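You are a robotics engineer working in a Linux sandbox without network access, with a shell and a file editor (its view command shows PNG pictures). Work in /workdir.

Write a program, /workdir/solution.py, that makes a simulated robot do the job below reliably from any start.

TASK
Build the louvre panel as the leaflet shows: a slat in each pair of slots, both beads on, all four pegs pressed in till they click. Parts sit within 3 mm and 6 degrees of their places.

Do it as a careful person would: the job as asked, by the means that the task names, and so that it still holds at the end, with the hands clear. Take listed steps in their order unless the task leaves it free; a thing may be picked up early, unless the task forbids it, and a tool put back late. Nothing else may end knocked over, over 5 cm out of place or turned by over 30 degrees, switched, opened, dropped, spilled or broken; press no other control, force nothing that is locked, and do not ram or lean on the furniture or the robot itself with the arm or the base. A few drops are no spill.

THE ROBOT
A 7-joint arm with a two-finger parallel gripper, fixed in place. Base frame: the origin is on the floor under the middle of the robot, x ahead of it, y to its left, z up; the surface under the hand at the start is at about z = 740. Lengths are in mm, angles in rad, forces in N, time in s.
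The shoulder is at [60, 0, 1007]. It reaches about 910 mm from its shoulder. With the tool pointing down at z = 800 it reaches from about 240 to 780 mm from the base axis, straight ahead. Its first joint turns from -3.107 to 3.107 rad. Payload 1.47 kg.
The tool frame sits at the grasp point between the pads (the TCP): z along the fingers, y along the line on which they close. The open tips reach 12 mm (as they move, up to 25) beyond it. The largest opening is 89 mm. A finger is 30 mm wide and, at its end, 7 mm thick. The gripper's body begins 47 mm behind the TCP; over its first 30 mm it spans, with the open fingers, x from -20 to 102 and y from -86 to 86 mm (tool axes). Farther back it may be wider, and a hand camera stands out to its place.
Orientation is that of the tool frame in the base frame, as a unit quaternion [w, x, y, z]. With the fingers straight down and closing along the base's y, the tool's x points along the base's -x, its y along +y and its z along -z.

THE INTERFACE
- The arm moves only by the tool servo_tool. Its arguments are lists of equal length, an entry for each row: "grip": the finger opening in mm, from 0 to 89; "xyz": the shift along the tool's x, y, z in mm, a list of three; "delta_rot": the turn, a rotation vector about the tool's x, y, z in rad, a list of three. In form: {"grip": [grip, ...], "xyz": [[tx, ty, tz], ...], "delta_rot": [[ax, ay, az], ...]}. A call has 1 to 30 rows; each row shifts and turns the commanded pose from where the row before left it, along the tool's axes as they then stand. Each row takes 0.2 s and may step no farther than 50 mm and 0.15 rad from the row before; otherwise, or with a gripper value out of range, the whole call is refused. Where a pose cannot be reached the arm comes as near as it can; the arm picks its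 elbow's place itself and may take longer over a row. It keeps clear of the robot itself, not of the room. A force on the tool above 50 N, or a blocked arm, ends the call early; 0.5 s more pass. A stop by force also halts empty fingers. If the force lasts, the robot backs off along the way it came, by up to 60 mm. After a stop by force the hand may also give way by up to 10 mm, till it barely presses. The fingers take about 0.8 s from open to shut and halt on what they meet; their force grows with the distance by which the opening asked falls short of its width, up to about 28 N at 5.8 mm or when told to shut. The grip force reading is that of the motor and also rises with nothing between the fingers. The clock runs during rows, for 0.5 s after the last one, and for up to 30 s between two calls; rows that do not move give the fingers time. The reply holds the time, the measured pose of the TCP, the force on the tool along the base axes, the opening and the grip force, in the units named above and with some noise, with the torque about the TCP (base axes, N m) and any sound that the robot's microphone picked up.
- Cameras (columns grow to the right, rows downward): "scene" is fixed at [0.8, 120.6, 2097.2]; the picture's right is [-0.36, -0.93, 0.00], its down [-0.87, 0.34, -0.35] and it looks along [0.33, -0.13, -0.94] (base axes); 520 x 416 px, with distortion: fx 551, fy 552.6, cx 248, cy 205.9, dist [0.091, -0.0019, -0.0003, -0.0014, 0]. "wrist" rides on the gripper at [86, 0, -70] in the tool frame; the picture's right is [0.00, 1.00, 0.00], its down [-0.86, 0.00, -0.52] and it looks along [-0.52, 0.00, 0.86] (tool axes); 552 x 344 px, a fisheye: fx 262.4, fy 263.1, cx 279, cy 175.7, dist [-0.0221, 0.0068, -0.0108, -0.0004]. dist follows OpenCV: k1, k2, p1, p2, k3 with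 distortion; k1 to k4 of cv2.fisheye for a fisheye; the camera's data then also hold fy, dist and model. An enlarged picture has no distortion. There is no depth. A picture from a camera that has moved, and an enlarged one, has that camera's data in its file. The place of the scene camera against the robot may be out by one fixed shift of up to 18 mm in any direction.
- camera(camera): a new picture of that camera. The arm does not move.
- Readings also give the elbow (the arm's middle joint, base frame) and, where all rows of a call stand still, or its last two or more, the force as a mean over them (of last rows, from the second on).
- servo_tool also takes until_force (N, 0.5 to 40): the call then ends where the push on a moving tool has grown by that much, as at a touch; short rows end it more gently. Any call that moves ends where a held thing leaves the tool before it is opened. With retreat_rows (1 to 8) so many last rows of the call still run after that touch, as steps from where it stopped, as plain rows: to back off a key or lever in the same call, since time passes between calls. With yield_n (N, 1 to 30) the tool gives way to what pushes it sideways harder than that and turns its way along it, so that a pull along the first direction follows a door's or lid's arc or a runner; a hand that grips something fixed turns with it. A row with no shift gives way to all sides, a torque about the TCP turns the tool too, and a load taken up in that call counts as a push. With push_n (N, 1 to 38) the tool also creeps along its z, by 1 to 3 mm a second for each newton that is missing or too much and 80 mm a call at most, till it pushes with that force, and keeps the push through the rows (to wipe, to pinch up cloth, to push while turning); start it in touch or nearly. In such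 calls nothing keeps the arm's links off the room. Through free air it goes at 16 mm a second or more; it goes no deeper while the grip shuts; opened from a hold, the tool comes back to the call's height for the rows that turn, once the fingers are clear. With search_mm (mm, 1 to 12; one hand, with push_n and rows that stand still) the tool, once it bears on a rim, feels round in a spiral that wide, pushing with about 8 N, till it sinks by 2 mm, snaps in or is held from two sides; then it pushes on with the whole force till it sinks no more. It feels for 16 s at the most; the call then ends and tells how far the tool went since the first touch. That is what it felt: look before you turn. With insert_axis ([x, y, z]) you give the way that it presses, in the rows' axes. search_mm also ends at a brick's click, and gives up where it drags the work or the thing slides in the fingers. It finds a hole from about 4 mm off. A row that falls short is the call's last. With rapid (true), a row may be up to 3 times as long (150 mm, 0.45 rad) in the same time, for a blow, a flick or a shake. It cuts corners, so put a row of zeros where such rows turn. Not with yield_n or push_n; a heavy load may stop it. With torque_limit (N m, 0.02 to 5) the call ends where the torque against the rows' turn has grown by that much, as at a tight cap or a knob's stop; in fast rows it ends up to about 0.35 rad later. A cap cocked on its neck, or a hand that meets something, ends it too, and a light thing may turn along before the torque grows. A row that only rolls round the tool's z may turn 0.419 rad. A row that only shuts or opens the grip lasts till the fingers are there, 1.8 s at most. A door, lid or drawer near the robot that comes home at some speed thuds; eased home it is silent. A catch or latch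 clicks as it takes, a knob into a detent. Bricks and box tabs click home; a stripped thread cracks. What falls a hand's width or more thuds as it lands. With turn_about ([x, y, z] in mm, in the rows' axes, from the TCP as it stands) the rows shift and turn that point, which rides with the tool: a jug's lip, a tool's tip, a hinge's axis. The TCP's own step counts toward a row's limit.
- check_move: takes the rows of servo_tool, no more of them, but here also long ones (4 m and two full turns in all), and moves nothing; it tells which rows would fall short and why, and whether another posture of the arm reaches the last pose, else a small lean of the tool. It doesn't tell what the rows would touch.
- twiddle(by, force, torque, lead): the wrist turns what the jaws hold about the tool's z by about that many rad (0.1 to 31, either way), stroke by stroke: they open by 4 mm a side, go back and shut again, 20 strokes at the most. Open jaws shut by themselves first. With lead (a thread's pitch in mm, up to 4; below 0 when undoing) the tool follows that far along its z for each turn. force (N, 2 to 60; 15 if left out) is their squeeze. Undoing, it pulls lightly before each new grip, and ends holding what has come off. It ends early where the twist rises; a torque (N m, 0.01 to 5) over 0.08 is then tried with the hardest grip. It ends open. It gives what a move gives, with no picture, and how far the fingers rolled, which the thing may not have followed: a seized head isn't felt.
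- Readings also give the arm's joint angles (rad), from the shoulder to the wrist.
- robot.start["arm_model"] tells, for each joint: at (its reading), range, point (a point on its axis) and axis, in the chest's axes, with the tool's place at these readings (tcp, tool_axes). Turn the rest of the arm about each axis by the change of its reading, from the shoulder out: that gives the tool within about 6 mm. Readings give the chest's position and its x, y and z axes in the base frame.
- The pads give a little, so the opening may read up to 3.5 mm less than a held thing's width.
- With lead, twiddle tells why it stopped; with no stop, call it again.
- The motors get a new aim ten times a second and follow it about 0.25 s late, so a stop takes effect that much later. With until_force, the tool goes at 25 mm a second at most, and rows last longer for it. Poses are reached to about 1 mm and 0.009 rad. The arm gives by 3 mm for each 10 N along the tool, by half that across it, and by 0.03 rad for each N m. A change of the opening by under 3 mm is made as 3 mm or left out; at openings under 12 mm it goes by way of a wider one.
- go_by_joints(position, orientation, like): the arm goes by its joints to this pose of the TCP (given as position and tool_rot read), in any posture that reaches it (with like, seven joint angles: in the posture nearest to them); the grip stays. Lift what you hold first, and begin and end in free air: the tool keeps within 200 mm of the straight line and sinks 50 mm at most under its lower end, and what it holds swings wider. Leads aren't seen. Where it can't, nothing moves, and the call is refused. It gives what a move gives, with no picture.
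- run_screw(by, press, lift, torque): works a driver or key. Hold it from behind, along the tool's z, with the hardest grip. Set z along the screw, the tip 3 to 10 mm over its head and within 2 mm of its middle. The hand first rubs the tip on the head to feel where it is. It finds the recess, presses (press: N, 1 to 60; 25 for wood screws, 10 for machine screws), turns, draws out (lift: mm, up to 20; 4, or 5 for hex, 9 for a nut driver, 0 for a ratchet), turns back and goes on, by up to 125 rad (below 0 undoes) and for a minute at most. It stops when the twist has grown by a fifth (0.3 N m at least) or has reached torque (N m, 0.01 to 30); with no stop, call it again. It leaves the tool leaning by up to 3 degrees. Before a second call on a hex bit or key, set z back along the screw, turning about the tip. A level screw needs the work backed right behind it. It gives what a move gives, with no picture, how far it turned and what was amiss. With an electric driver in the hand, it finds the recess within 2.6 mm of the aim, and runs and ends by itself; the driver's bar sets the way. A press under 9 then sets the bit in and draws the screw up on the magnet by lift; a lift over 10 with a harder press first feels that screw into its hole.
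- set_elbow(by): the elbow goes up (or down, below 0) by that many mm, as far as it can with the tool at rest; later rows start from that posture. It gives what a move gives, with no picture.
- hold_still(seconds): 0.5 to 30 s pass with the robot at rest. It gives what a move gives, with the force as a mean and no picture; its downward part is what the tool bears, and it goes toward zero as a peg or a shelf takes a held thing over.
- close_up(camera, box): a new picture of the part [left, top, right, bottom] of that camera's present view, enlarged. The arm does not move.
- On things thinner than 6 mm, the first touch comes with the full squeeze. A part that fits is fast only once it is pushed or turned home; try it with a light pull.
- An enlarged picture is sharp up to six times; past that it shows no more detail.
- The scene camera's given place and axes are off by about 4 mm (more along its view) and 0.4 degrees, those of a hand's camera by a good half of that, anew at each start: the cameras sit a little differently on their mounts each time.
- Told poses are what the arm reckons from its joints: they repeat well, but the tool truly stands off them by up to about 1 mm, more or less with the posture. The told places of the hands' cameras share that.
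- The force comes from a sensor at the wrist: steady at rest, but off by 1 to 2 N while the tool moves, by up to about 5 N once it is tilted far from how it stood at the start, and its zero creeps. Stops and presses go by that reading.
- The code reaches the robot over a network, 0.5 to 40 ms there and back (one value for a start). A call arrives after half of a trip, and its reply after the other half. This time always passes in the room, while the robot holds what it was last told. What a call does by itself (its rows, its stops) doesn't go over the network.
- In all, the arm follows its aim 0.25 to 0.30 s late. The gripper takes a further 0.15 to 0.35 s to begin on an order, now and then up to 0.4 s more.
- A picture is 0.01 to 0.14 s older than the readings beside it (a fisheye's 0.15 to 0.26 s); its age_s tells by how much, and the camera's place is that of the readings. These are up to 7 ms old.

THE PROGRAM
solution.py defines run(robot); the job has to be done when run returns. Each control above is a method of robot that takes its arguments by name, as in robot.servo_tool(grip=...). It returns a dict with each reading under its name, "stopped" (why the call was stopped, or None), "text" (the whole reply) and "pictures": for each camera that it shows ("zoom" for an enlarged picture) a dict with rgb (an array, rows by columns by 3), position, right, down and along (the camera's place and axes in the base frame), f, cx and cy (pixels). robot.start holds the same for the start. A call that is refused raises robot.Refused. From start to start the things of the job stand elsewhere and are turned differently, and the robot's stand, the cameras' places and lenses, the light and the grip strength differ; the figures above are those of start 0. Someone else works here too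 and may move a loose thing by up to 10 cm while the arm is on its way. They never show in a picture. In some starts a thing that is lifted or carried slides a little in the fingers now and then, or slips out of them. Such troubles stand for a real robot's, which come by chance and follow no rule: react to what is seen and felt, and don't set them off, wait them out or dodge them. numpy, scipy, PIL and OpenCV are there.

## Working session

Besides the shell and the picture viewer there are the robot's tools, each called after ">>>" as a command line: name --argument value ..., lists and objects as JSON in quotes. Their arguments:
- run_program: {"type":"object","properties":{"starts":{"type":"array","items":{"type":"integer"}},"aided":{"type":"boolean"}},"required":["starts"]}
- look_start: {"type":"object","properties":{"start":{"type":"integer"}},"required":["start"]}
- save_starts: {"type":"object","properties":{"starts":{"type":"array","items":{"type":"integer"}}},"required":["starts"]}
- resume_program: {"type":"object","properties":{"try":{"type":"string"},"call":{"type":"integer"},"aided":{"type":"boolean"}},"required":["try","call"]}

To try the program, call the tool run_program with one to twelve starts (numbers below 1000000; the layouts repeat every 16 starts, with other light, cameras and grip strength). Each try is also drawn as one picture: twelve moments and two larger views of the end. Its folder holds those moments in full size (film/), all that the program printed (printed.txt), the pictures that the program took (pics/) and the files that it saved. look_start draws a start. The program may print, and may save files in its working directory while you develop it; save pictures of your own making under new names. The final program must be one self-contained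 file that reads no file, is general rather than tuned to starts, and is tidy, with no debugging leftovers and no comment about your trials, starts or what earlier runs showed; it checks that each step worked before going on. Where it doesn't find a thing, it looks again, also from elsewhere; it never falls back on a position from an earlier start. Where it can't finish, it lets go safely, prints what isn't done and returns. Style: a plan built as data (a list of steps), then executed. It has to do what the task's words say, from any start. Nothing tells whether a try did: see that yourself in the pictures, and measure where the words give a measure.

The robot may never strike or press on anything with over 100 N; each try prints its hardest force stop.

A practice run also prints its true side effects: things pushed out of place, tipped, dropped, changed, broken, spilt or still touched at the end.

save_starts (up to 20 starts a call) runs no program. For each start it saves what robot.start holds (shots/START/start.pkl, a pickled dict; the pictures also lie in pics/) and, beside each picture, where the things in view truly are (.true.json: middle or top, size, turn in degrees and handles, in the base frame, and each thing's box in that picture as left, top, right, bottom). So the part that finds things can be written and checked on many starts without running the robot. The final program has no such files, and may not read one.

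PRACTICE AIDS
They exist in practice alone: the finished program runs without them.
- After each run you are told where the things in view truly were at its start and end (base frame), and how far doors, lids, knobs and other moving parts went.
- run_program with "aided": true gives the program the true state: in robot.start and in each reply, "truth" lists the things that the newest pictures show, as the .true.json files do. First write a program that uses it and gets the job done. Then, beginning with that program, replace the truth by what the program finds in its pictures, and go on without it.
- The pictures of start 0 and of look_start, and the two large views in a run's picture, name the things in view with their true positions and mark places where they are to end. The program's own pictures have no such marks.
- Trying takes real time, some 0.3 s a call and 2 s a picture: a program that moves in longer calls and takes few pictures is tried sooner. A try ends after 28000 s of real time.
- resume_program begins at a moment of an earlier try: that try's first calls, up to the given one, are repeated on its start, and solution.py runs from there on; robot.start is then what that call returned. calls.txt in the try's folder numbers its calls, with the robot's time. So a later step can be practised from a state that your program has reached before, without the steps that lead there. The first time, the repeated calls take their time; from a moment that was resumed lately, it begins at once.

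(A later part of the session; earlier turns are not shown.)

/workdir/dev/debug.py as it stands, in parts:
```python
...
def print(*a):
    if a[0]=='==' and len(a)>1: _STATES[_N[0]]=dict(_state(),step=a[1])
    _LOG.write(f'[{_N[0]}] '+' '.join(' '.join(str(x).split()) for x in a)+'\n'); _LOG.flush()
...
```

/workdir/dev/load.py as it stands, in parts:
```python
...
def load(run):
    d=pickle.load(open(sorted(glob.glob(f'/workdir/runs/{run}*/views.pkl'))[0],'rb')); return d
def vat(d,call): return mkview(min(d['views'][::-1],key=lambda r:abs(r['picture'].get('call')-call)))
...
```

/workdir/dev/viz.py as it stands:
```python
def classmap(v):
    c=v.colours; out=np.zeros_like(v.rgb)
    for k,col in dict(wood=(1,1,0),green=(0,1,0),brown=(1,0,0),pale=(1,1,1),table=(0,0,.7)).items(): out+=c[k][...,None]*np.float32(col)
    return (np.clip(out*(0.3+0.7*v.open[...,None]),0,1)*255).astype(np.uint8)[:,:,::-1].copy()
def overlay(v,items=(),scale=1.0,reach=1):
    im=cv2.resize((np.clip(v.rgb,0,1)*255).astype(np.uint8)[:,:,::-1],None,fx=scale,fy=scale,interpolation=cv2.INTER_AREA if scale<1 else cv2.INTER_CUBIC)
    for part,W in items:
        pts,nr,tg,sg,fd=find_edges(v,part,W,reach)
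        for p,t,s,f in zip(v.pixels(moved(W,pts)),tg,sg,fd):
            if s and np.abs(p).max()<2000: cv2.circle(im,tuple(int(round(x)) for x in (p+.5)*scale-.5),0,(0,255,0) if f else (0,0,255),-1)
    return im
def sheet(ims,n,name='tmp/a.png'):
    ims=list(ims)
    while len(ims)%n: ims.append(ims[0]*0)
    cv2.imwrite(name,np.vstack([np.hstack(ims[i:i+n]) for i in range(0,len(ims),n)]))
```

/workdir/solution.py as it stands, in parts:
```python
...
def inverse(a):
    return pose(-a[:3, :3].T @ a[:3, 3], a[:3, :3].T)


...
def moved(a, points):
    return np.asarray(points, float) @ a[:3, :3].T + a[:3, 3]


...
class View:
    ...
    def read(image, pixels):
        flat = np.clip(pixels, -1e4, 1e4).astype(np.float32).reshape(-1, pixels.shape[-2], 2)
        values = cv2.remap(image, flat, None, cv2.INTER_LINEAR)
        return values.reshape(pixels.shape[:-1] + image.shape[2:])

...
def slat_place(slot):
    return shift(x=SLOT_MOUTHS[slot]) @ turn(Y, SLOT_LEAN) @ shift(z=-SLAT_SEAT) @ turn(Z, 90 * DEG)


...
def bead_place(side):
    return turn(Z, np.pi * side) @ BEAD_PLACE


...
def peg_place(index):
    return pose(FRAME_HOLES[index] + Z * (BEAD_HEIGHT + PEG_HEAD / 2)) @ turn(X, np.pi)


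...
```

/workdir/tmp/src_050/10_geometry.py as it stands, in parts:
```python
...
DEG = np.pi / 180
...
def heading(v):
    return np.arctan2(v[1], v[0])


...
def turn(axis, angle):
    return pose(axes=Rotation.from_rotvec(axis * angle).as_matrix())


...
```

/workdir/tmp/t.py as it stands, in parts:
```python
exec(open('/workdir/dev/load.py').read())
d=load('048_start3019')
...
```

>>> run_program --starts '[2000,2001,2002,2003,2004,2005,2006,2007,2008,2009,2010,2011]'

```text
start 2000: the program ran to its end; ended at 866 s after 604 calls; force stops 0; side effects: none; picture: runs/052_start2000/film.png
truly, at the start (base frame, mm): louvre slat middle [516.0, 378.0, 763.0], turned -95.0 degrees; louvre slat middle [513.0, 346.0, 763.0], turned -95.0 degrees; louvre slat middle [510.0, 314.0, 763.0], turned -95.0 degrees; louvre slat middle [508.0, 282.0, 763.0], turned -95.0 degrees; louvre slat middle [505.0, 251.0, 763.0], turned -95.0 degrees; louvre slat middle [503.0, 219.0, 763.0], turned -95.0 degrees; louvre slat middle [500.0, 187.0, 763.0], turned -95.0 degrees; louvre bead middle [451.0, -290.0, 747.0], turned 175.0 degrees; louvre bead middle [530.0, -359.0, 747.0], turned 169.0 degrees; bead peg middle [347.0, -382.0, 746.0], turned -169.0 degrees; bead peg middle [324.0, -448.0, 746.0], turned 101.0 degrees; bead peg middle [332.0, -172.0, 746.0], turned 150.0 degrees; bead peg middle [633.0, -222.0, 746.0], turned 92.0 degrees
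truly, at the end (base frame, mm): louvre slat middle [474.0, -122.0, 759.0], turned -95.0 degrees; louvre slat middle [470.0, -158.0, 759.0], turned -95.0 degrees; louvre slat middle [477.0, -86.0, 759.0], turned -95.0 degrees; louvre slat middle [481.0, -51.0, 759.0], turned -95.0 degrees; louvre slat middle [484.0, -15.0, 759.0], turned -95.0 degrees; louvre slat middle [487.0, 21.0, 759.0], turned -95.0 degrees; louvre slat middle [490.0, 57.0, 759.0], turned -95.0 degrees; louvre bead middle [407.0, -44.0, 782.0], turned 85.0 degrees; louvre bead middle [554.0, -57.0, 782.0], turned -95.0 degrees; bead peg middle [393.0, -143.0, 781.0], turned -15.0 degrees; bead peg middle [549.0, -157.0, 782.0], turned 89.0 degrees; bead peg middle [411.0, 56.0, 782.0], turned 30.0 degrees; bead peg middle [567.0, 42.0, 782.0], turned 0.0 degrees; louvre frame middle [480.0, -51.0, 759.0], turned -95.0 degrees; leaflet middle [811.0, 56.0, 873.0], turned -91.0 degrees
Trouble: the bead is no longer where it was
The panel is built.

start 2001: the program ran to its end; ended at 795 s after 553 calls; force stops 0; side effects: none; picture: runs/052_start2001/film.png
truly, at the start (base frame, mm): louvre slat middle [429.0, 523.0, 763.0], turned -84.0 degrees; louvre slat middle [432.0, 491.0, 763.0], turned -84.0 degrees; louvre slat middle [436.0, 459.0, 763.0], turned -84.0 degrees; louvre slat middle [439.0, 427.0, 763.0], turned -84.0 degrees; louvre slat middle [443.0, 395.0, 763.0], turned -84.0 degrees; louvre slat middle [447.0, 364.0, 763.0], turned -84.0 degrees; louvre slat middle [450.0, 332.0, 763.0], turned -84.0 degrees; louvre bead middle [536.0, -147.0, 747.0], turned -178.0 degrees; louvre bead middle [461.0, -222.0, 747.0], turned 4.0 degrees; bead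 peg middle [594.0, -353.0, 746.0], turned -76.0 degrees; bead peg middle [365.0, -18.0, 746.0], turned 146.0 degrees; bead peg middle [704.0, -219.0, 746.0], turned 64.0 degrees; bead peg middle [438.0, -373.0, 746.0], turned 163.0 degrees; louvre frame middle [477.0, 94.0, 759.0], turned -84.0 degrees
truly, at the end (base frame, mm): louvre slat middle [488.0, -12.0, 759.0], turned -84.0 degrees; louvre slat middle [480.0, 59.0, 759.0], turned -84.0 degrees; louvre slat middle [485.0, 24.0, 759.0], turned -84.0 degrees; louvre slat middle [477.0, 95.0, 759.0], turned -84.0 degrees; louvre slat middle [472.0, 131.0, 759.0], turned -84.0 degrees; louvre slat middle [468.0, 167.0, 759.0], turned -84.0 degrees; louvre slat middle [465.0, 202.0, 759.0], turned -84.0 degrees; louvre bead middle [550.0, 102.0, 782.0], turned -84.0 degrees; louvre bead middle [404.0, 86.0, 782.0], turned 97.0 degrees; bead peg middle [410.0, -13.0, 783.0], turned -135.0 degrees; bead peg middle [388.0, 185.0, 782.0], turned -164.0 degrees; bead peg middle [543.0, 203.0, 782.0], turned -89.0 degrees; bead peg middle [565.0, 4.0, 781.0], turned 14.0 degrees; louvre frame middle [476.0, 95.0, 759.0], turned -84.0 degrees; leaflet middle [800.0, 98.0, 873.0], turned -79.0 degrees
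The panel is built.

start 2002: the program ran to its end; ended at 922 s after 649 calls; force stops 0; side effects: none; picture: runs/052_start2002/film.png
truly, at the start (base frame, mm): louvre slat middle [528.0, 486.0, 763.0], turned -96.0 degrees; louvre slat middle [524.0, 455.0, 763.0], turned -96.0 degrees; louvre slat middle [521.0, 423.0, 763.0], turned -96.0 degrees; louvre slat middle [517.0, 391.0, 763.0], turned -96.0 degrees; louvre slat middle [514.0, 359.0, 763.0], turned -96.0 degrees; louvre slat middle [510.0, 327.0, 763.0], turned -96.0 degrees; louvre slat middle [507.0, 296.0, 763.0], turned -96.0 degrees; louvre bead middle [448.0, -184.0, 747.0], turned 173.0 degrees; louvre bead middle [457.0, -237.0, 747.0], turned -7.0 degrees; bead peg middle [677.0, -323.0, 746.0], turned -40.0 degrees; bead peg middle [594.0, -127.0, 746.0], turned 63.0 degrees; bead peg middle [442.0, -371.0, 746.0], turned -130.0 degrees; bead peg middle [414.0, -279.0, 746.0], turned 118.0 degrees; louvre frame middle [480.0, 58.0, 759.0], turned -96.0 degrees
truly, at the end (base frame, mm): louvre slat middle [469.0, -49.0, 759.0], turned -96.0 degrees; louvre slat middle [473.0, -14.0, 759.0], turned -96.0 degrees; louvre slat middle [477.0, 22.0, 759.0], turned -96.0 degrees; louvre slat middle [481.0, 58.0, 759.0], turned -96.0 degrees; louvre slat middle [485.0, 94.0, 759.0], turned -96.0 degrees; louvre slat middle [489.0, 130.0, 759.0], turned -96.0 degrees; louvre slat middle [492.0, 165.0, 759.0], turned -96.0 degrees; louvre bead middle [554.0, 50.0, 782.0], turned -96.0 degrees; louvre bead middle [407.0, 65.0, 782.0], turned 84.0 degrees; bead peg middle [392.0, -33.0, 783.0], turned -15.0 degrees; bead peg middle [414.0, 166.0, 781.0], turned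 42.0 degrees; bead peg middle [547.0, -50.0, 783.0], turned -103.0 degrees; bead peg middle [569.0, 149.0, 782.0], turned 143.0 degrees; louvre frame middle [480.0, 58.0, 759.0], turned -96.0 degrees; leaflet middle [792.0, 123.0, 873.0], turned -113.0 degrees
Trouble: the bead is no longer where it was
The panel is built.

start 2003: the program ran to its end; ended at 912 s after 635 calls; force stops 0; side effects: none; picture: runs/052_start2003/film.png
truly, at the start (base frame, mm): louvre slat middle [512.0, 406.0, 763.0], turned -95.0 degrees; louvre slat middle [510.0, 374.0, 763.0], turned -95.0 degrees; louvre slat middle [507.0, 342.0, 763.0], turned -95.0 degrees; louvre slat middle [504.0, 310.0, 763.0], turned -95.0 degrees; louvre slat middle [501.0, 278.0, 763.0], turned -95.0 degrees; louvre slat middle [499.0, 246.0, 763.0], turned -95.0 degrees; louvre slat middle [496.0, 215.0, 763.0], turned -95.0 degrees; louvre bead middle [557.0, -532.0, 747.0], turned 8.0 degrees; louvre bead middle [403.0, -340.0, 747.0], turned -4.0 degrees; bead peg middle [271.0, -276.0, 746.0], turned -179.0 degrees; bead peg middle [334.0, -221.0, 746.0], turned -93.0 degrees; bead peg middle [404.0, -285.0, 746.0], turned -59.0 degrees; bead peg middle [296.0, -456.0, 746.0], turned -158.0 degrees; louvre frame middle [476.0, -24.0, 759.0], turned -95.0 degrees
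truly, at the end (base frame, mm): louvre slat middle [465.0, -131.0, 759.0], turned -95.0 degrees; louvre slat middle [468.0, -95.0, 759.0], turned -95.0 degrees; louvre slat middle [472.0, -59.0, 759.0], turned -95.0 degrees; louvre slat middle [475.0, -23.0, 759.0], turned -95.0 degrees; louvre slat middle [478.0, 12.0, 759.0], turned -95.0 degrees; louvre slat middle [482.0, 48.0, 759.0], turned -95.0 degrees; louvre slat middle [485.0, 84.0, 759.0], turned -95.0 degrees; louvre bead middle [401.0, -17.0, 782.0], turned 85.0 degrees; louvre bead middle [549.0, -31.0, 782.0], turned -95.0 degrees; bead peg middle [562.0, 69.0, 782.0], turned -90.0 degrees; bead peg middle [388.0, -116.0, 782.0], turned -30.0 degrees; bead peg middle [406.0, 83.0, 782.0], turned 165.0 degrees; bead peg middle [543.0, -130.0, 783.0], turned 58.0 degrees; louvre frame middle [475.0, -24.0, 759.0], turned -95.0 degrees; leaflet middle [828.0, 55.0, 873.0], turned -76.0 degrees
Trouble: the slat left the fingers
Trouble: the bead is no longer where it was
The panel is built.

start 2004: the program ran to its end; ended at 917 s after 645 calls; force stops 0; side effects: none; picture: runs/052_start2004/film.png
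truly, at the start (base frame, mm): louvre slat middle [631.0, 464.0, 763.0], turned -91.0 degrees; louvre slat middle [630.0, 432.0, 763.0], turned -91.0 degrees; louvre slat middle [630.0, 400.0, 763.0], turned -91.0 degrees; louvre slat middle [629.0, 368.0, 763.0], turned -91.0 degrees; louvre slat middle [628.0, 336.0, 763.0], turned -91.0 degrees; louvre slat middle [627.0, 304.0, 763.0], turned -91.0 degrees; louvre slat middle [627.0, 272.0, 763.0], turned -91.0 degrees; louvre bead middle [560.0, -199.0, 747.0], turned -12.0 degrees; louvre bead middle [455.0, -421.0, 747.0], turned 88.0 degrees; bead peg middle [721.0, -434.0, 746.0], turned -27.0 degrees; bead peg middle [736.0, -173.0, 746.0], turned -135.0 degrees; bead peg middle [701.0, -291.0, 746.0], turned -110.0 degrees; bead peg middle [451.0, -54.0, 746.0], turned -145.0 degrees; louvre frame middle [621.0, 33.0, 759.0], turned -91.0 degrees
truly, at the end (base frame, mm): louvre slat middle [619.0, -76.0, 759.0], turned -91.0 degrees; louvre slat middle [619.0, -40.0, 759.0], turned -91.0 degrees; louvre slat middle [621.0, -4.0, 759.0], turned -91.0 degrees; louvre slat middle [621.0, 32.0, 759.0], turned -91.0 degrees; louvre slat middle [622.0, 68.0, 759.0], turned -91.0 degrees; louvre slat middle [623.0, 104.0, 759.0], turned -91.0 degrees; louvre slat middle [624.0, 140.0, 759.0], turned -91.0 degrees; louvre bead middle [695.0, 30.0, 782.0], turned -91.0 degrees; louvre bead middle [547.0, 33.0, 782.0], turned 89.0 degrees; bead peg middle [697.0, -70.0, 782.0], turned -135.0 degrees; bead peg middle [701.0, 130.0, 782.0], turned -120.0 degrees; bead peg middle [541.0, -66.0, 782.0], turned 60.0 degrees; bead peg middle [545.0, 134.0, 783.0], turned 180.0 degrees; louvre frame middle [621.0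, 32.0, 759.0], turned -91.0 degrees; leaflet middle [955.0, -84.0, 873.0], turned -90.0 degrees
Trouble: the bead left the fingers
Trouble: the peg left the fingers
The panel is built.

start 2005: the program ran to its end; ended at 904 s after 632 calls; force stops 0; side effects: none; picture: runs/052_start2005/film.png
truly, at the start (base frame, mm): louvre slat middle [472.0, 324.0, 763.0], turned -91.0 degrees; louvre slat middle [471.0, 292.0, 763.0], turned -91.0 degrees; louvre slat middle [470.0, 260.0, 763.0], turned -91.0 degrees; louvre slat middle [469.0, 228.0, 763.0], turned -91.0 degrees; louvre slat middle [469.0, 196.0, 763.0], turned -91.0 degrees; louvre slat middle [468.0, 164.0, 763.0], turned -91.0 degrees; louvre slat middle [467.0, 132.0, 763.0], turned -91.0 degrees; louvre bead middle [395.0, -341.0, 747.0], turned -17.0 degrees; louvre bead middle [439.0, -577.0, 747.0], turned -170.0 degrees; bead peg middle [628.0, -434.0, 746.0], turned -154.0 degrees; bead peg middle [291.0, -95.0, 746.0], turned -180.0 degrees; bead peg middle [666.0, -358.0, 746.0], turned -52.0 degrees; bead peg middle [629.0, -166.0, 746.0], turned 87.0 degrees; louvre frame middle [461.0, -107.0, 759.0], turned -91.0 degrees; leaflet middle [807.0, -54.0, 873.0], turned -89.0 degrees
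truly, at the end (base frame, mm): louvre slat middle [458.0, -214.0, 759.0], turned -92.0 degrees; louvre slat middle [459.0, -178.0, 759.0], turned -92.0 degrees; louvre slat middle [460.0, -142.0, 759.0], turned -92.0 degrees; louvre slat middle [461.0, -106.0, 759.0], turned -92.0 degrees; louvre slat middle [463.0, -70.0, 759.0], turned -92.0 degrees; louvre slat middle [464.0, -34.0, 759.0], turned -92.0 degrees; louvre slat middle [465.0, 2.0, 759.0], turned -92.0 degrees; louvre bead middle [535.0, -109.0, 782.0], turned -92.0 degrees; louvre bead middle [388.0, -104.0, 782.0], turned 88.0 degrees; bead peg middle [536.0, -209.0, 782.0], turned 90.0 degrees; bead peg middle [543.0, -9.0, 782.0], turned 90.0 degrees; bead peg middle [380.0, -203.0, 781.0], turned -44.0 degrees; bead peg middle [387.0, -4.0, 782.0], turned 16.0 degrees; louvre frame middle [461.0, -106.0, 759.0], turned -92.0 degrees; leaflet middle [807.0, -54.0, 873.0], turned -89.0 degrees
Trouble: the peg left the fingers
The panel is built.

start 2006: the program ran to its end; ended at 814 s after 558 calls; force stops 0; side effects: none; picture: runs/052_start2006/film.png
truly, at the start (base frame, mm): louvre slat middle [460.0, 403.0, 763.0], turned -90.0 degrees; louvre slat middle [460.0, 371.0, 763.0], turned -90.0 degrees; louvre slat middle [459.0, 339.0, 763.0], turned -90.0 degrees; louvre slat middle [459.0, 307.0, 763.0], turned -90.0 degrees; louvre slat middle [459.0, 275.0, 763.0], turned -90.0 degrees; louvre slat middle [459.0, 243.0, 763.0], turned -90.0 degrees; louvre slat middle [459.0, 211.0, 763.0], turned -90.0 degrees; louvre bead middle [491.0, -261.0, 747.0], turned -177.0 degrees; louvre bead middle [594.0, -448.0, 747.0], turned 69.0 degrees; bead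 peg middle [320.0, -423.0, 746.0], turned -18.0 degrees; bead peg middle [630.0, -192.0, 746.0], turned 116.0 degrees; bead peg middle [319.0, -492.0, 746.0], turned -169.0 degrees; bead peg middle [475.0, -506.0, 746.0], turned 108.0 degrees; louvre frame middle [459.0, -28.0, 759.0], turned -90.0 degrees
truly, at the end (base frame, mm): louvre slat middle [457.0, -135.0, 759.0], turned -91.0 degrees; louvre slat middle [457.0, -99.0, 759.0], turned -91.0 degrees; louvre slat middle [457.0, -63.0, 759.0], turned -91.0 degrees; louvre slat middle [458.0, -27.0, 759.0], turned -91.0 degrees; louvre slat middle [459.0, 9.0, 759.0], turned -91.0 degrees; louvre slat middle [458.0, 45.0, 759.0], turned -91.0 degrees; louvre slat middle [460.0, 81.0, 759.0], turned -91.0 degrees; louvre bead middle [532.0, -27.0, 782.0], turned -91.0 degrees; louvre bead middle [384.0, -27.0, 782.0], turned 89.0 degrees; bead peg middle [537.0, 72.0, 783.0], turned -91.0 degrees; bead peg middle [381.0, 73.0, 782.0], turned 30.0 degrees; bead peg middle [379.0, -127.0, 782.0], turned -30.0 degrees; bead peg middle [535.0, -128.0, 782.0], turned 0.0 degrees; louvre frame middle [458.0, -27.0, 759.0], turned -91.0 degrees; leaflet middle [799.0, -1.0, 873.0], turned -84.0 degrees
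Trouble: the slat left the fingers
The panel is built.

start 2007: the program ran to its end; ended at 865 s after 603 calls; force stops 0; side effects: none; picture: runs/052_start2007/film.png
truly, at the start (base frame, mm): louvre slat middle [510.0, 305.0, 763.0], turned -95.0 degrees; louvre slat middle [508.0, 273.0, 763.0], turned -95.0 degrees; louvre slat middle [505.0, 241.0, 763.0], turned -95.0 degrees; louvre slat middle [502.0, 209.0, 763.0], turned -95.0 degrees; louvre slat middle [499.0, 177.0, 763.0], turned -95.0 degrees; louvre slat middle [496.0, 145.0, 763.0], turned -95.0 degrees; louvre slat middle [493.0, 113.0, 763.0], turned -95.0 degrees; louvre bead middle [301.0, -351.0, 747.0], turned 90.0 degrees; louvre bead middle [566.0, -457.0, 747.0], turned 175.0 degrees; bead peg middle [399.0, -400.0, 746.0], turned 41.0 degrees; bead peg middle [546.0, -533.0, 746.0], turned 142.0 degrees; bead peg middle [630.0, -341.0, 746.0], turned -40.0 degrees; bead peg middle [594.0, -554.0, 746.0], turned 102.0 degrees
truly, at the end (base frame, mm): louvre slat middle [461.0, -233.0, 759.0], turned -95.0 degrees; louvre slat middle [465.0, -197.0, 759.0], turned -95.0 degrees; louvre slat middle [468.0, -161.0, 759.0], turned -95.0 degrees; louvre slat middle [472.0, -125.0, 759.0], turned -95.0 degrees; louvre slat middle [475.0, -89.0, 759.0], turned -95.0 degrees; louvre slat middle [478.0, -53.0, 759.0], turned -95.0 degrees; louvre slat middle [481.0, -18.0, 759.0], turned -95.0 degrees; louvre bead middle [398.0, -119.0, 782.0], turned 85.0 degrees; louvre bead middle [545.0, -132.0, 782.0], turned -95.0 degrees; bead peg middle [558.0, -33.0, 782.0], turned -75.0 degrees; bead peg middle [384.0, -218.0, 782.0], turned -16.0 degrees;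 bead peg middle [403.0, -18.0, 782.0], turned 14.0 degrees; bead peg middle [539.0, -232.0, 782.0], turned 118.0 degrees; louvre frame middle [471.0, -125.0, 759.0], turned -95.0 degrees; leaflet middle [834.0, -160.0, 873.0], turned -81.0 degrees
Trouble: the peg left the fingers
The panel is built.

start 2008: the program ran to its end; ended at 837 s after 570 calls; force stops 0; side effects: none; picture: runs/052_start2008/film.png
truly, at the start (base frame, mm): louvre slat middle [504.0, 408.0, 763.0], turned -91.0 degrees; louvre slat middle [504.0, 377.0, 763.0], turned -91.0 degrees; louvre slat middle [503.0, 345.0, 763.0], turned -91.0 degrees; louvre slat middle [502.0, 313.0, 763.0], turned -91.0 degrees; louvre slat middle [501.0, 281.0, 763.0], turned -91.0 degrees; louvre slat middle [501.0, 249.0, 763.0], turned -91.0 degrees; louvre slat middle [500.0, 217.0, 763.0], turned -91.0 degrees; louvre bead middle [503.0, -248.0, 747.0], turned -178.0 degrees; louvre bead middle [663.0, -332.0, 747.0], turned 176.0 degrees; bead peg middle [327.0, -308.0, 746.0], turned -167.0 degrees; bead peg middle [379.0, -308.0, 746.0], turned 67.0 degrees; bead peg middle [478.0, -320.0, 746.0], turned -133.0 degrees; bead peg middle [617.0, -145.0, 746.0], turned -29.0 degrees; louvre frame middle [495.0, -22.0, 759.0], turned -91.0 degrees
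truly, at the end (base frame, mm): louvre slat middle [491.0, -131.0, 759.0], turned -91.0 degrees; louvre slat middle [492.0, -95.0, 759.0], turned -91.0 degrees; louvre slat middle [493.0, -59.0, 759.0], turned -91.0 degrees; louvre slat middle [494.0, -23.0, 759.0], turned -91.0 degrees; louvre slat middle [494.0, 13.0, 759.0], turned -91.0 degrees; louvre slat middle [495.0, 49.0, 759.0], turned -91.0 degrees; louvre slat middle [496.0, 85.0, 759.0], turned -91.0 degrees; louvre bead middle [420.0, -22.0, 782.0], turned 89.0 degrees; louvre bead middle [567.0, -25.0, 782.0], turned -91.0 degrees; bead peg middle [569.0, -125.0, 782.0], turned -120.0 degrees; bead peg middle [413.0, -121.0, 782.0], turned 0.0 degrees; bead peg middle [574.0, 75.0, 782.0], turned -1.0 degrees; bead peg middle [418.0, 79.0, 782.0], turned -179.0 degrees; louvre frame middle [494.0, -23.0, 759.0], turned -91.0 degrees; leaflet middle [820.0, -35.0, 873.0], turned -107.0 degrees
The panel is built.

start 2009: the program ran to its end; ended at 939 s after 664 calls; force stops 0; side effects: none; picture: runs/052_start2009/film.png
truly, at the start (base frame, mm): louvre slat middle [495.0, 399.0, 763.0], turned -92.0 degrees; louvre slat middle [494.0, 367.0, 763.0], turned -92.0 degrees; louvre slat middle [493.0, 335.0, 763.0], turned -92.0 degrees; louvre slat middle [492.0, 303.0, 763.0], turned -92.0 degrees; louvre slat middle [491.0, 271.0, 763.0], turned -92.0 degrees; louvre slat middle [490.0, 239.0, 763.0], turned -92.0 degrees; louvre slat middle [489.0, 207.0, 763.0], turned -92.0 degrees; louvre bead middle [413.0, -282.0, 747.0], turned 175.0 degrees; louvre bead middle [614.0, -126.0, 747.0], turned -94.0 degrees; bead peg middle [337.0, -360.0, 746.0], turned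 -127.0 degrees; bead peg middle [521.0, -391.0, 746.0], turned -167.0 degrees; bead peg middle [623.0, -453.0, 746.0], turned -129.0 degrees; bead peg middle [305.0, -219.0, 746.0], turned 171.0 degrees; louvre frame middle [482.0, -32.0, 759.0], turned -92.0 degrees
truly, at the end (base frame, mm): louvre slat middle [478.0, -139.0, 759.0], turned -92.0 degrees; louvre slat middle [479.0, -103.0, 759.0], turned -92.0 degrees; louvre slat middle [480.0, -67.0, 759.0], turned -92.0 degrees; louvre slat middle [481.0, -31.0, 759.0], turned -92.0 degrees; louvre slat middle [483.0, 5.0, 759.0], turned -92.0 degrees; louvre slat middle [485.0, 41.0, 759.0], turned -92.0 degrees; louvre slat middle [486.0, 76.0, 759.0], turned -92.0 degrees; louvre bead middle [408.0, -29.0, 782.0], turned 88.0 degrees; louvre bead middle [556.0, -35.0, 782.0], turned -92.0 degrees; bead peg middle [563.0, 65.0, 783.0], turned 75.0 degrees; bead peg middle [400.0, -129.0, 782.0], turned -103.0 degrees; bead peg middle [556.0, -134.0, 782.0], turned 88.0 degrees; bead peg middle [407.0, 71.0, 782.0], turned 150.0 degrees; louvre frame middle [482.0, -32.0, 759.0], turned -92.0 degrees; leaflet middle [804.0, -31.0, 873.0], turned -81.0 degrees
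Trouble: the bead is no longer where it was
The panel is built.

start 2010: the program ran to its end; ended at 934 s after 647 calls; force stops 0; side effects: none; picture: runs/052_start2010/film.png
truly, at the start (base frame, mm): louvre slat middle [533.0, 530.0, 763.0], turned -88.0 degrees; louvre slat middle [534.0, 498.0, 763.0], turned -88.0 degrees; louvre slat middle [535.0, 466.0, 763.0], turned -88.0 degrees; louvre slat middle [537.0, 434.0, 763.0], turned -88.0 degrees; louvre slat middle [538.0, 402.0, 763.0], turned -88.0 degrees; louvre slat middle [539.0, 370.0, 763.0], turned -88.0 degrees; louvre slat middle [541.0, 338.0, 763.0], turned -88.0 degrees; louvre bead middle [400.0, 28.0, 747.0], turned -99.0 degrees; louvre bead middle [489.0, -194.0, 747.0], turned 161.0 degrees; bead peg middle [645.0, -340.0, 746.0], turned -103.0 degrees; bead peg middle [661.0, -267.0, 746.0], turned -175.0 degrees; bead peg middle [512.0, -393.0, 746.0], turned -102.0 degrees; bead peg middle [708.0, -19.0, 746.0], turned -21.0 degrees; louvre frame middle [550.0, 99.0, 759.0], turned -88.0 degrees
truly, at the end (base frame, mm): louvre slat middle [554.0, -8.0, 759.0], turned -88.0 degrees; louvre slat middle [552.0, 28.0, 759.0], turned -88.0 degrees; louvre slat middle [552.0, 64.0, 759.0], turned -88.0 degrees; louvre slat middle [550.0, 100.0, 759.0], turned -88.0 degrees; louvre slat middle [548.0, 136.0, 759.0], turned -88.0 degrees; louvre slat middle [547.0, 172.0, 759.0], turned -88.0 degrees; louvre slat middle [546.0, 208.0, 759.0], turned -88.0 degrees; louvre bead middle [476.0, 97.0, 782.0], turned 92.0 degrees; louvre bead middle [623.0, 103.0, 782.0], turned -87.0 degrees; bead peg middle [476.0, -3.0, 782.0], turned 15.0 degrees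; bead peg middle [623.0, 203.0, 782.0], turned 135.0 degrees; bead peg middle [632.0, 3.0, 782.0], turned 135.0 degrees; bead peg middle [468.0, 197.0, 782.0], turned -60.0 degrees; louvre frame middle [550.0, 100.0, 759.0], turned -88.0 degrees; leaflet middle [850.0, 128.0, 873.0], turned -87.0 degrees
The panel is built.

start 2011: the program ran to its end; ended at 1220 s after 790 calls; force stops 0; side effects: none; picture: runs/052_start2011/film.png
truly, at the start (base frame, mm): louvre slat middle [162.0, 656.0, 763.0], turned -46.0 degrees; louvre slat middle [184.0, 633.0, 763.0], turned -46.0 degrees; louvre slat middle [207.0, 609.0, 763.0], turned -46.0 degrees; louvre slat middle [229.0, 586.0, 763.0], turned -46.0 degrees; louvre slat middle [251.0, 563.0, 763.0], turned -46.0 degrees; louvre slat middle [273.0, 540.0, 763.0], turned -46.0 degrees; louvre slat middle [295.0, 517.0, 763.0], turned -46.0 degrees; louvre bead middle [618.0, 166.0, 747.0], turned -139.0 degrees; louvre bead middle [647.0, 95.0, 747.0], turned 46.0 degrees; bead peg middle [868.0, 99.0, 746.0], turned 118.0 degrees; bead peg middle [780.0, 252.0, 746.0], turned -17.0 degrees; bead peg middle [795.0, 144.0, 746.0], turned 15.0 degrees; bead peg middle [611.0, -73.0, 746.0], turned 169.0 degrees
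truly, at the end (base frame, mm): louvre slat middle [533.0, 265.0, 759.0], turned -47.0 degrees; louvre slat middle [509.0, 291.0, 759.0], turned -47.0 degrees; louvre slat middle [484.0, 317.0, 759.0], turned -47.0 degrees; louvre slat middle [434.0, 370.0, 759.0], turned -47.0 degrees; louvre slat middle [460.0, 344.0, 759.0], turned -47.0 degrees; louvre slat middle [410.0, 396.0, 759.0], turned -47.0 degrees; louvre slat middle [385.0, 422.0, 759.0], turned -47.0 degrees; louvre bead middle [513.0, 394.0, 782.0], turned -47.0 degrees; louvre bead middle [406.0, 292.0, 782.0], turned 133.0 degrees; bead peg middle [448.0, 469.0, 782.0], turned 165.0 degrees; bead peg middle [334.0, 363.0, 782.0], turned -135.0 degrees; bead peg middle [471.0, 217.0, 783.0], turned -30.0 degrees; bead peg middle [584.0, 324.0, 782.0], turned -91.0 degrees; louvre frame middle [459.0, 343.0, 759.0], turned -47.0 degrees; leaflet middle [747.0, 545.0, 873.0], turned -57.0 degrees
Trouble: the slat left the fingers
Trouble: the fingers missed the slat
Trouble: the fingers missed the slat
Trouble: the bead left the fingers
The panel is built.
```

>>> run_program --starts '[2012,2013,2014,2015]'

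```text
start 2012: the program ran to its end; ended at 1035 s after 686 calls; force stops 0; side effects: none; picture: runs/053_start2012/film.png
truly, at the start (base frame, mm): louvre slat middle [477.0, 489.0, 763.0], turned -93.0 degrees; louvre slat middle [475.0, 457.0, 763.0], turned -93.0 degrees; louvre slat middle [474.0, 425.0, 763.0], turned -93.0 degrees; louvre slat middle [472.0, 394.0, 763.0], turned -93.0 degrees; louvre slat middle [470.0, 362.0, 763.0], turned -93.0 degrees; louvre slat middle [468.0, 330.0, 763.0], turned -93.0 degrees; louvre slat middle [466.0, 298.0, 763.0], turned -93.0 degrees; louvre bead middle [382.0, -174.0, 747.0], turned -176.0 degrees; louvre bead middle [713.0, -293.0, 747.0], turned 122.0 degrees; bead peg middle [528.0, -449.0, 746.0], turned -88.0 degrees; bead peg middle [361.0, -235.0, 746.0], turned 60.0 degrees; bead peg middle [289.0, -251.0, 746.0], turned 178.0 degrees; bead peg middle [575.0, -42.0, 746.0], turned -170.0 degrees; louvre frame middle [453.0, 59.0, 759.0], turned -93.0 degrees
truly, at the end (base frame, mm): louvre slat middle [448.0, -48.0, 759.0], turned -93.0 degrees; louvre slat middle [452.0, 24.0, 759.0], turned -93.0 degrees; louvre slat middle [449.0, -12.0, 759.0], turned -93.0 degrees; louvre slat middle [454.0, 60.0, 759.0], turned 87.0 degrees; louvre slat middle [456.0, 96.0, 759.0], turned -93.0 degrees; louvre slat middle [458.0, 132.0, 759.0], turned -93.0 degrees; louvre slat middle [460.0, 168.0, 759.0], turned -93.0 degrees; louvre bead middle [380.0, 64.0, 782.0], turned 87.0 degrees; louvre bead middle [527.0, 56.0, 782.0], turned -93.0 degrees; bead peg middle [526.0, -44.0, 782.0], turned 15.0 degrees; bead peg middle [537.0, 155.0, 782.0], turned 118.0 degrees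; bead peg middle [370.0, -35.0, 782.0], turned 16.0 degrees; bead peg middle [382.0, 164.0, 783.0], turned 44.0 degrees; louvre frame middle [454.0, 60.0, 759.0], turned -93.0 degrees; leaflet middle [775.0, 128.0, 873.0], turned -77.0 degrees
Trouble: the slat left the fingers
Trouble: the slat left the fingers
The panel is built.

start 2013: the program ran to its end; ended at 923 s after 629 calls; force stops 0; side effects: none; picture: runs/053_start2013/film.png
truly, at the start (base frame, mm): louvre slat middle [534.0, 482.0, 763.0], turned -90.0 degrees; louvre slat middle [533.0, 450.0, 763.0], turned -90.0 degrees; louvre slat middle [533.0, 418.0, 763.0], turned -90.0 degrees; louvre slat middle [533.0, 386.0, 763.0], turned -90.0 degrees; louvre slat middle [533.0, 354.0, 763.0], turned -90.0 degrees; louvre slat middle [533.0, 322.0, 763.0], turned -90.0 degrees; louvre slat middle [533.0, 290.0, 763.0], turned -90.0 degrees; louvre bead middle [536.0, -290.0, 747.0], turned 177.0 degrees; louvre bead middle [631.0, -206.0, 747.0], turned 12.0 degrees; bead peg middle [470.0, -405.0, 746.0], turned 139.0 degrees; bead peg middle [389.0, -224.0, 746.0], turned 158.0 degrees; bead peg middle [580.0, -413.0, 746.0], turned 168.0 degrees; bead peg middle [395.0, -468.0, 746.0], turned 155.0 degrees; louvre frame middle [532.0, 51.0, 759.0], turned -90.0 degrees
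truly, at the end (base frame, mm): louvre slat middle [530.0, -56.0, 759.0], turned -91.0 degrees; louvre slat middle [530.0, -20.0, 759.0], turned -91.0 degrees; louvre slat middle [531.0, 16.0, 759.0], turned -91.0 degrees; louvre slat middle [531.0, 52.0, 759.0], turned -91.0 degrees; louvre slat middle [532.0, 88.0, 759.0], turned -91.0 degrees; louvre slat middle [532.0, 124.0, 759.0], turned -91.0 degrees; louvre slat middle [534.0, 160.0, 759.0], turned -91.0 degrees; louvre bead middle [458.0, 52.0, 782.0], turned 89.0 degrees; louvre bead middle [605.0, 50.0, 782.0], turned -91.0 degrees; bead peg middle [452.0, -47.0, 782.0], turned 15.0 degrees; bead peg middle [455.0, 153.0, 783.0], turned 30.0 degrees; bead peg middle [611.0, 150.0, 782.0], turned 150.0 degrees; bead peg middle [608.0, -49.0, 782.0], turned 118.0 degrees; louvre frame middle [531.0, 52.0, 759.0], turned -91.0 degrees; leaflet middle [883.0, 104.0, 873.0], turned -87.0 degrees
The panel is built.

start 2014: the program ran to its end; ended at 1380 s after 883 calls; force stops 0; side effects: none; picture: runs/053_start2014/film.png
truly, at the start (base frame, mm): louvre slat middle [609.0, 386.0, 763.0], turned -97.0 degrees; louvre slat middle [605.0, 355.0, 763.0], turned -97.0 degrees; louvre slat middle [601.0, 323.0, 763.0], turned -97.0 degrees; louvre slat middle [597.0, 291.0, 763.0], turned -97.0 degrees; louvre slat middle [594.0, 259.0, 763.0], turned -97.0 degrees; louvre slat middle [590.0, 227.0, 763.0], turned -97.0 degrees; louvre slat middle [586.0, 196.0, 763.0], turned -97.0 degrees; louvre bead middle [488.0, -266.0, 747.0], turned 163.0 degrees; louvre bead middle [511.0, -338.0, 747.0], turned -7.0 degrees; bead peg middle [789.0, -347.0, 746.0], turned -28.0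 degrees; bead peg middle [403.0, -520.0, 746.0], turned -40.0 degrees; bead peg middle [525.0, -516.0, 746.0], turned -66.0 degrees; bead peg middle [438.0, -375.0, 746.0], turned -165.0 degrees; louvre frame middle [557.0, -42.0, 759.0], turned -97.0 degrees
truly, at the end (base frame, mm): louvre slat middle [548.0, -113.0, 759.0], turned -97.0 degrees; louvre slat middle [552.0, -77.0, 759.0], turned -97.0 degrees; louvre slat middle [557.0, -41.0, 759.0], turned -97.0 degrees; louvre slat middle [561.0, -5.0, 759.0], turned -97.0 degrees; louvre slat middle [566.0, 30.0, 759.0], turned -97.0 degrees; louvre slat middle [570.0, 66.0, 759.0], turned -97.0 degrees; louvre slat middle [543.0, -148.0, 759.0], turned -97.0 degrees; louvre bead middle [630.0, -51.0, 782.0], turned -97.0 degrees; louvre bead middle [483.0, -32.0, 782.0], turned 83.0 degrees; bead peg middle [647.0, 48.0, 782.0], turned -104.0 degrees; bead peg middle [621.0, -150.0, 782.0], turned -148.0 degrees; bead peg middle [467.0, -131.0, 782.0], turned -30.0 degrees; bead peg middle [492.0, 68.0, 782.0], turned 165.0 degrees; louvre frame middle [557.0, -41.0, 759.0], turned -97.0 degrees; leaflet middle [817.0, 10.0, 873.0], turned -106.0 degrees
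Trouble: the slat left the fingers
Trouble: no slat is to be had
Trouble: the slat left the fingers
The panel is built.

start 2015: the program ran to its end; ended at 808 s after 577 calls; force stops 0; side effects: none; picture: runs/053_start2015/film.png
truly, at the start (base frame, mm): louvre slat middle [490.0, 268.0, 763.0], turned -97.0 degrees; louvre slat middle [486.0, 236.0, 763.0], turned -97.0 degrees; louvre slat middle [482.0, 205.0, 763.0], turned -97.0 degrees; louvre slat middle [478.0, 173.0, 763.0], turned -97.0 degrees; louvre slat middle [474.0, 141.0, 763.0], turned -97.0 degrees; louvre slat middle [470.0, 109.0, 763.0], turned -97.0 degrees; louvre slat middle [466.0, 78.0, 763.0], turned -97.0 degrees; louvre bead middle [352.0, -392.0, 747.0], turned 175.0 degrees; louvre bead middle [374.0, -448.0, 747.0], turned -9.0 degrees; bead peg middle [275.0, -150.0, 746.0], turned -113.0 degrees; bead peg middle [448.0, -360.0, 746.0], turned -139.0 degrees; bead peg middle [218.0, -492.0, 746.0], turned 113.0 degrees; bead peg middle [541.0, -384.0, 746.0], turned -58.0 degrees; louvre frame middle [438.0, -160.0, 759.0], turned -97.0 degrees; leaflet middle [776.0, -237.0, 873.0], turned -100.0 degrees
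truly, at the end (base frame, mm): louvre slat middle [423.0, -267.0, 759.0], turned -97.0 degrees; louvre slat middle [428.0, -231.0, 759.0], turned -97.0 degrees; louvre slat middle [433.0, -195.0, 759.0], turned -97.0 degrees; louvre slat middle [437.0, -159.0, 759.0], turned -97.0 degrees; louvre slat middle [441.0, -124.0, 759.0], turned -97.0 degrees; louvre slat middle [446.0, -88.0, 759.0], turned -97.0 degrees; louvre slat middle [450.0, -52.0, 759.0], turned -97.0 degrees; louvre bead middle [510.0, -168.0, 782.0], turned -97.0 degrees; louvre bead middle [364.0, -151.0, 782.0], turned 83.0 degrees; bead peg middle [372.0, -51.0, 782.0], turned -30.0 degrees; bead peg middle [527.0, -70.0, 782.0], turned 0.0 degrees; bead peg middle [502.0, -268.0, 782.0], turned 74.0 degrees; bead peg middle [347.0, -249.0, 782.0], turned 165.0 degrees; louvre frame middle [437.0, -160.0, 759.0], turned -97.0 degrees; leaflet middle [776.0, -237.0, 873.0], turned -100.0 degrees
The panel is built.
```

```bash
cd /workdir && cat > tmp/fin.py <<'EOF'
exec(open('/workdir/dev/load.py').read())
worst=collections.defaultdict(float)
for r in sorted(glob.glob('runs/05[01]_*')):
    d=pickle.load(open(r+'/views.pkl','rb')); T=d['views'][-1]['picture']['truth']
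    get=lambda n:[x for x in T if x['name'].endswith(n)]
    f=get('frame')[0]; fr=d['frame'].copy(); fr[:2,3]=f['centre'][:2]; fr[2,3]=775
    nom={'slat':[slat_place(i)[:3,3] for i in range(7)],'bead':[bead_place(i)[:3,3] for i in range(2)],'peg':[moved(peg_place(i),Z*13) for i in range(4)]}
    for n,pl in nom.items():
        P=moved(inverse(fr),[x['centre'] for x in get(n)]); assert len(P)==len(pl)
        worst[n]=max(worst[n],max(np.linalg.norm(P-p,axis=1).min() for p in pl))
        t=np.array([min(x['tilt'],180-x['tilt']) for x in get(n)]); worst[n+' tilt']=max(worst[n+' tilt'],np.abs(t-35*(n=='slat')).max())
print({k:round(float(v),1) for k,v in worst.items()})
ims=[]
for r in sorted(glob.glob('runs/05[23]_*')):
    im=cv2.imread(r+'/film.png')[600:,640:]; ims.append(cv2.resize(im,(400,250),interpolation=cv2.INTER_AREA))
    p=sorted(glob.glob(r+'/pics/*zoom*.png'))
    if p: ims[-1]=cv2.resize(cv2.imread(p[-1]),(330,330),interpolation=cv2.INTER_AREA)[:230]
    cv2.putText(ims[-1],r[-4:],(3,225),0,0.5,(0,255,255),1)
cv2.imwrite('tmp/a.png',np.vstack([np.hstack(ims[i:i+4]) for i in range(0,len(ims)//4*4,4)]))
EOF
python3 tmp/fin.py; cmp solution.py tmp/solution_052.py && echo same; ls runs/052_start2011/pics | tail -3
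```

```text
{'slat': 3.7, 'slat tilt': 1.0, 'bead': 2.8, 'bead tilt': 0.0, 'peg': 4.1, 'peg tilt': 1.0}
same
820_zoom.png
848_zoom.json
848_zoom.png
```

View /workdir/tmp/a.png

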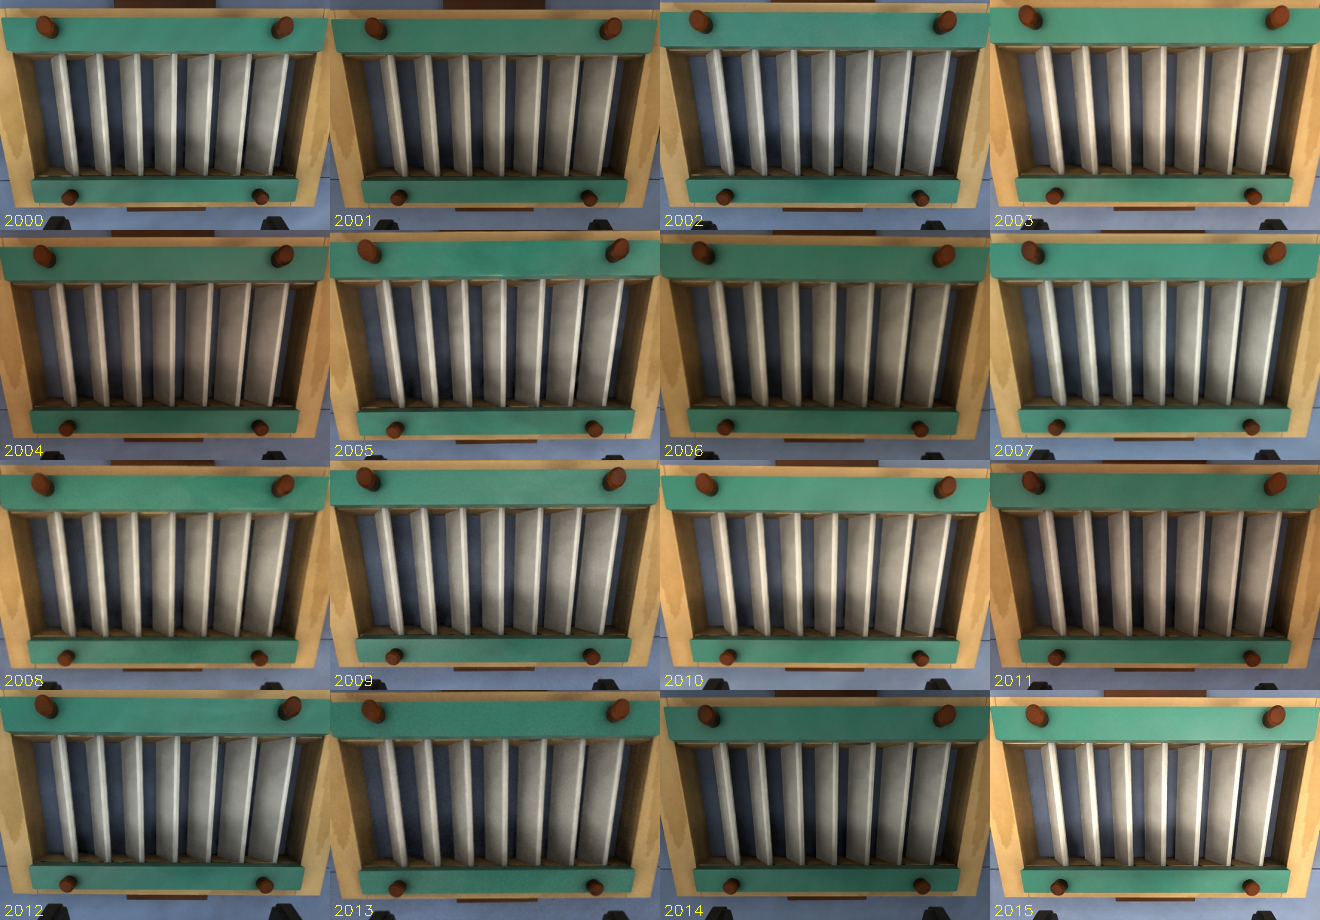

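```bash
cd /workdir && cat > tmp/fin2.py <<'EOF'
exec(open('/workdir/dev/load.py').read())
nom={'slat':[slat_place(i)[:3,3] for i in range(7)],'bead':[bead_place(i)[:3,3] for i in range(2)],'peg':[moved(peg_place(i),Z*13) for i in range(4)]}
print(nom['slat'][3],nom['bead'][0],nom['peg'][0])
E=collections.defaultdict(list)
for r in sorted(glob.glob('runs/05[01]_*')):
    d=pickle.load(open(r+'/views.pkl','rb')); T=d['views'][-1]['picture']['truth']
    get=lambda n:[x for x in T if x['name'].endswith(n)]
    f=get('frame')[0]; fr=d['frame'].copy(); fr[:2,3]=f['centre'][:2]; fr[2,3]=775
    def errs(fr):
        out={}
        for n,pl in nom.items():
            P=moved(inverse(fr),[x['centre'] for x in get(n)]); out[n]=np.array([P[np.linalg.norm(P-p,axis=1).argmin()]-p for p in pl])
        return out
    a=min(np.arange(-3,3,0.02),key=lambda a:sum((e**2).sum() for e in errs(fr@turn(Z,a*DEG)).values()))
    e=errs(fr@turn(Z,a*DEG))
    for n in e: E[n].append(e[n])
    print(r[-4:],'own yaw off %.1f'%a,'fitted %.1f'%(heading((fr@turn(Z,a*DEG))[:,0])/DEG),'true',[v for k,v in f.items() if 'yaw' in k or 'turn' in k],{n:round(float(np.linalg.norm(v,axis=1).max()),1) for n,v in e.items()})
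for n,v in E.items(): v=np.vstack(v); print(n,'mean',v.mean(0),'min',v.min(0),'max',v.max(0))
EOF
python3 tmp/fin2.py
```

```text
[ -0.83   0.   -15.89] [ 0.  73.5  7. ] [-100.   -78.     7.5]
3024 own yaw off -0.1 fitted -95.3 true [-95.0] {'slat': 1.2, 'bead': 0.9, 'peg': 0.8}
3025 own yaw off -0.6 fitted -83.5 true [-84.0] {'slat': 0.8, 'bead': 1.2, 'peg': 0.7}
3026 own yaw off 0.0 fitted -96.5 true [-96.0] {'slat': 1.9, 'bead': 1.2, 'peg': 1.1}
3027 own yaw off -0.2 fitted -95.1 true [-95.0] {'slat': 1.5, 'bead': 0.9, 'peg': 1.0}
3028 own yaw off -0.5 fitted -91.3 true [-91.0] {'slat': 1.0, 'bead': 0.9, 'peg': 0.6}
3029 own yaw off -0.1 fitted -91.7 true [-92.0] {'slat': 1.3, 'bead': 0.9, 'peg': 0.8}
3030 own yaw off 0.2 fitted -90.7 true [-91.0] {'slat': 1.1, 'bead': 0.5, 'peg': 1.0}
3031 own yaw off -0.1 fitted -95.2 true [-95.0] {'slat': 1.4, 'bead': 1.0, 'peg': 1.0}
3032 own yaw off 0.3 fitted -91.4 true [-91.0] {'slat': 1.0, 'bead': 0.6, 'peg': 1.8}
3033 own yaw off -1.6 fitted -91.8 true [-92.0] {'slat': 1.3, 'bead': 0.8, 'peg': 1.0}
3034 own yaw off -0.3 fitted -87.8 true [-88.0] {'slat': 1.2, 'bead': 1.3, 'peg': 1.5}
3035 own yaw off -0.2 fitted -46.7 true [-47.0] {'slat': 1.5, 'bead': 0.8, 'peg': 1.5}
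3036 own yaw off -0.3 fitted -93.4 true [-93.0] {'slat': 1.4, 'bead': 0.9, 'peg': 1.0}
3037 own yaw off -0.4 fitted -90.6 true [-90.0] {'slat': 0.9, 'bead': 0.9, 'peg': 0.5}
3038 own yaw off 0.0 fitted -97.4 true [-97.0] {'slat': 1.2, 'bead': 0.6, 'peg': 0.7}
3039 own yaw off -0.6 fitted -97.1 true [-97.0] {'slat': 1.3, 'bead': 0.1, 'peg': 1.5}
3040 own yaw off 0.0 fitted -95.1 true [-95.0] {'slat': 1.3, 'bead': 0.9, 'peg': 1.1}
3041 own yaw off -0.9 fitted -83.6 true [-84.0] {'slat': 1.2, 'bead': 1.3, 'peg': 1.0}
3042 own yaw off 0.7 fitted -96.4 true [-96.0] {'slat': 1.4, 'bead': 1.0, 'peg': 0.8}
3043 own yaw off -0.5 fitted -95.4 true [-95.0] {'slat': 1.4, 'bead': 0.9, 'peg': 0.6}
3044 own yaw off -0.2 fitted -91.4 true [-91.0] {'slat': 1.1, 'bead': 0.6, 'peg': 1.1}
3045 own yaw off 1.0 fitted -91.7 true [-92.0] {'slat': 0.7, 'bead': 0.6, 'peg': 0.8}
3046 own yaw off 0.1 fitted -90.4 true [-90.0] {'slat': 1.2, 'bead': 0.8, 'peg': 1.6}
3047 own yaw off -0.4 fitted -95.0 true [-95.0] {'slat': 1.6, 'bead': 0.9, 'peg': 1.2}
slat mean [ 0.63  0.16 -0.11] min [-0.24 -1.05 -0.11] max [ 1.45  1.31 -0.11]
bead mean [0.03 0.21 0.  ] min [-1.14 -0.93  0.  ] max [0.91 1.04 0.  ]
peg mean [ 0.07 -0.06 -0.38] min [-0.9 -0.9 -1.5] max [0.92 1.   0.5 ]
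```

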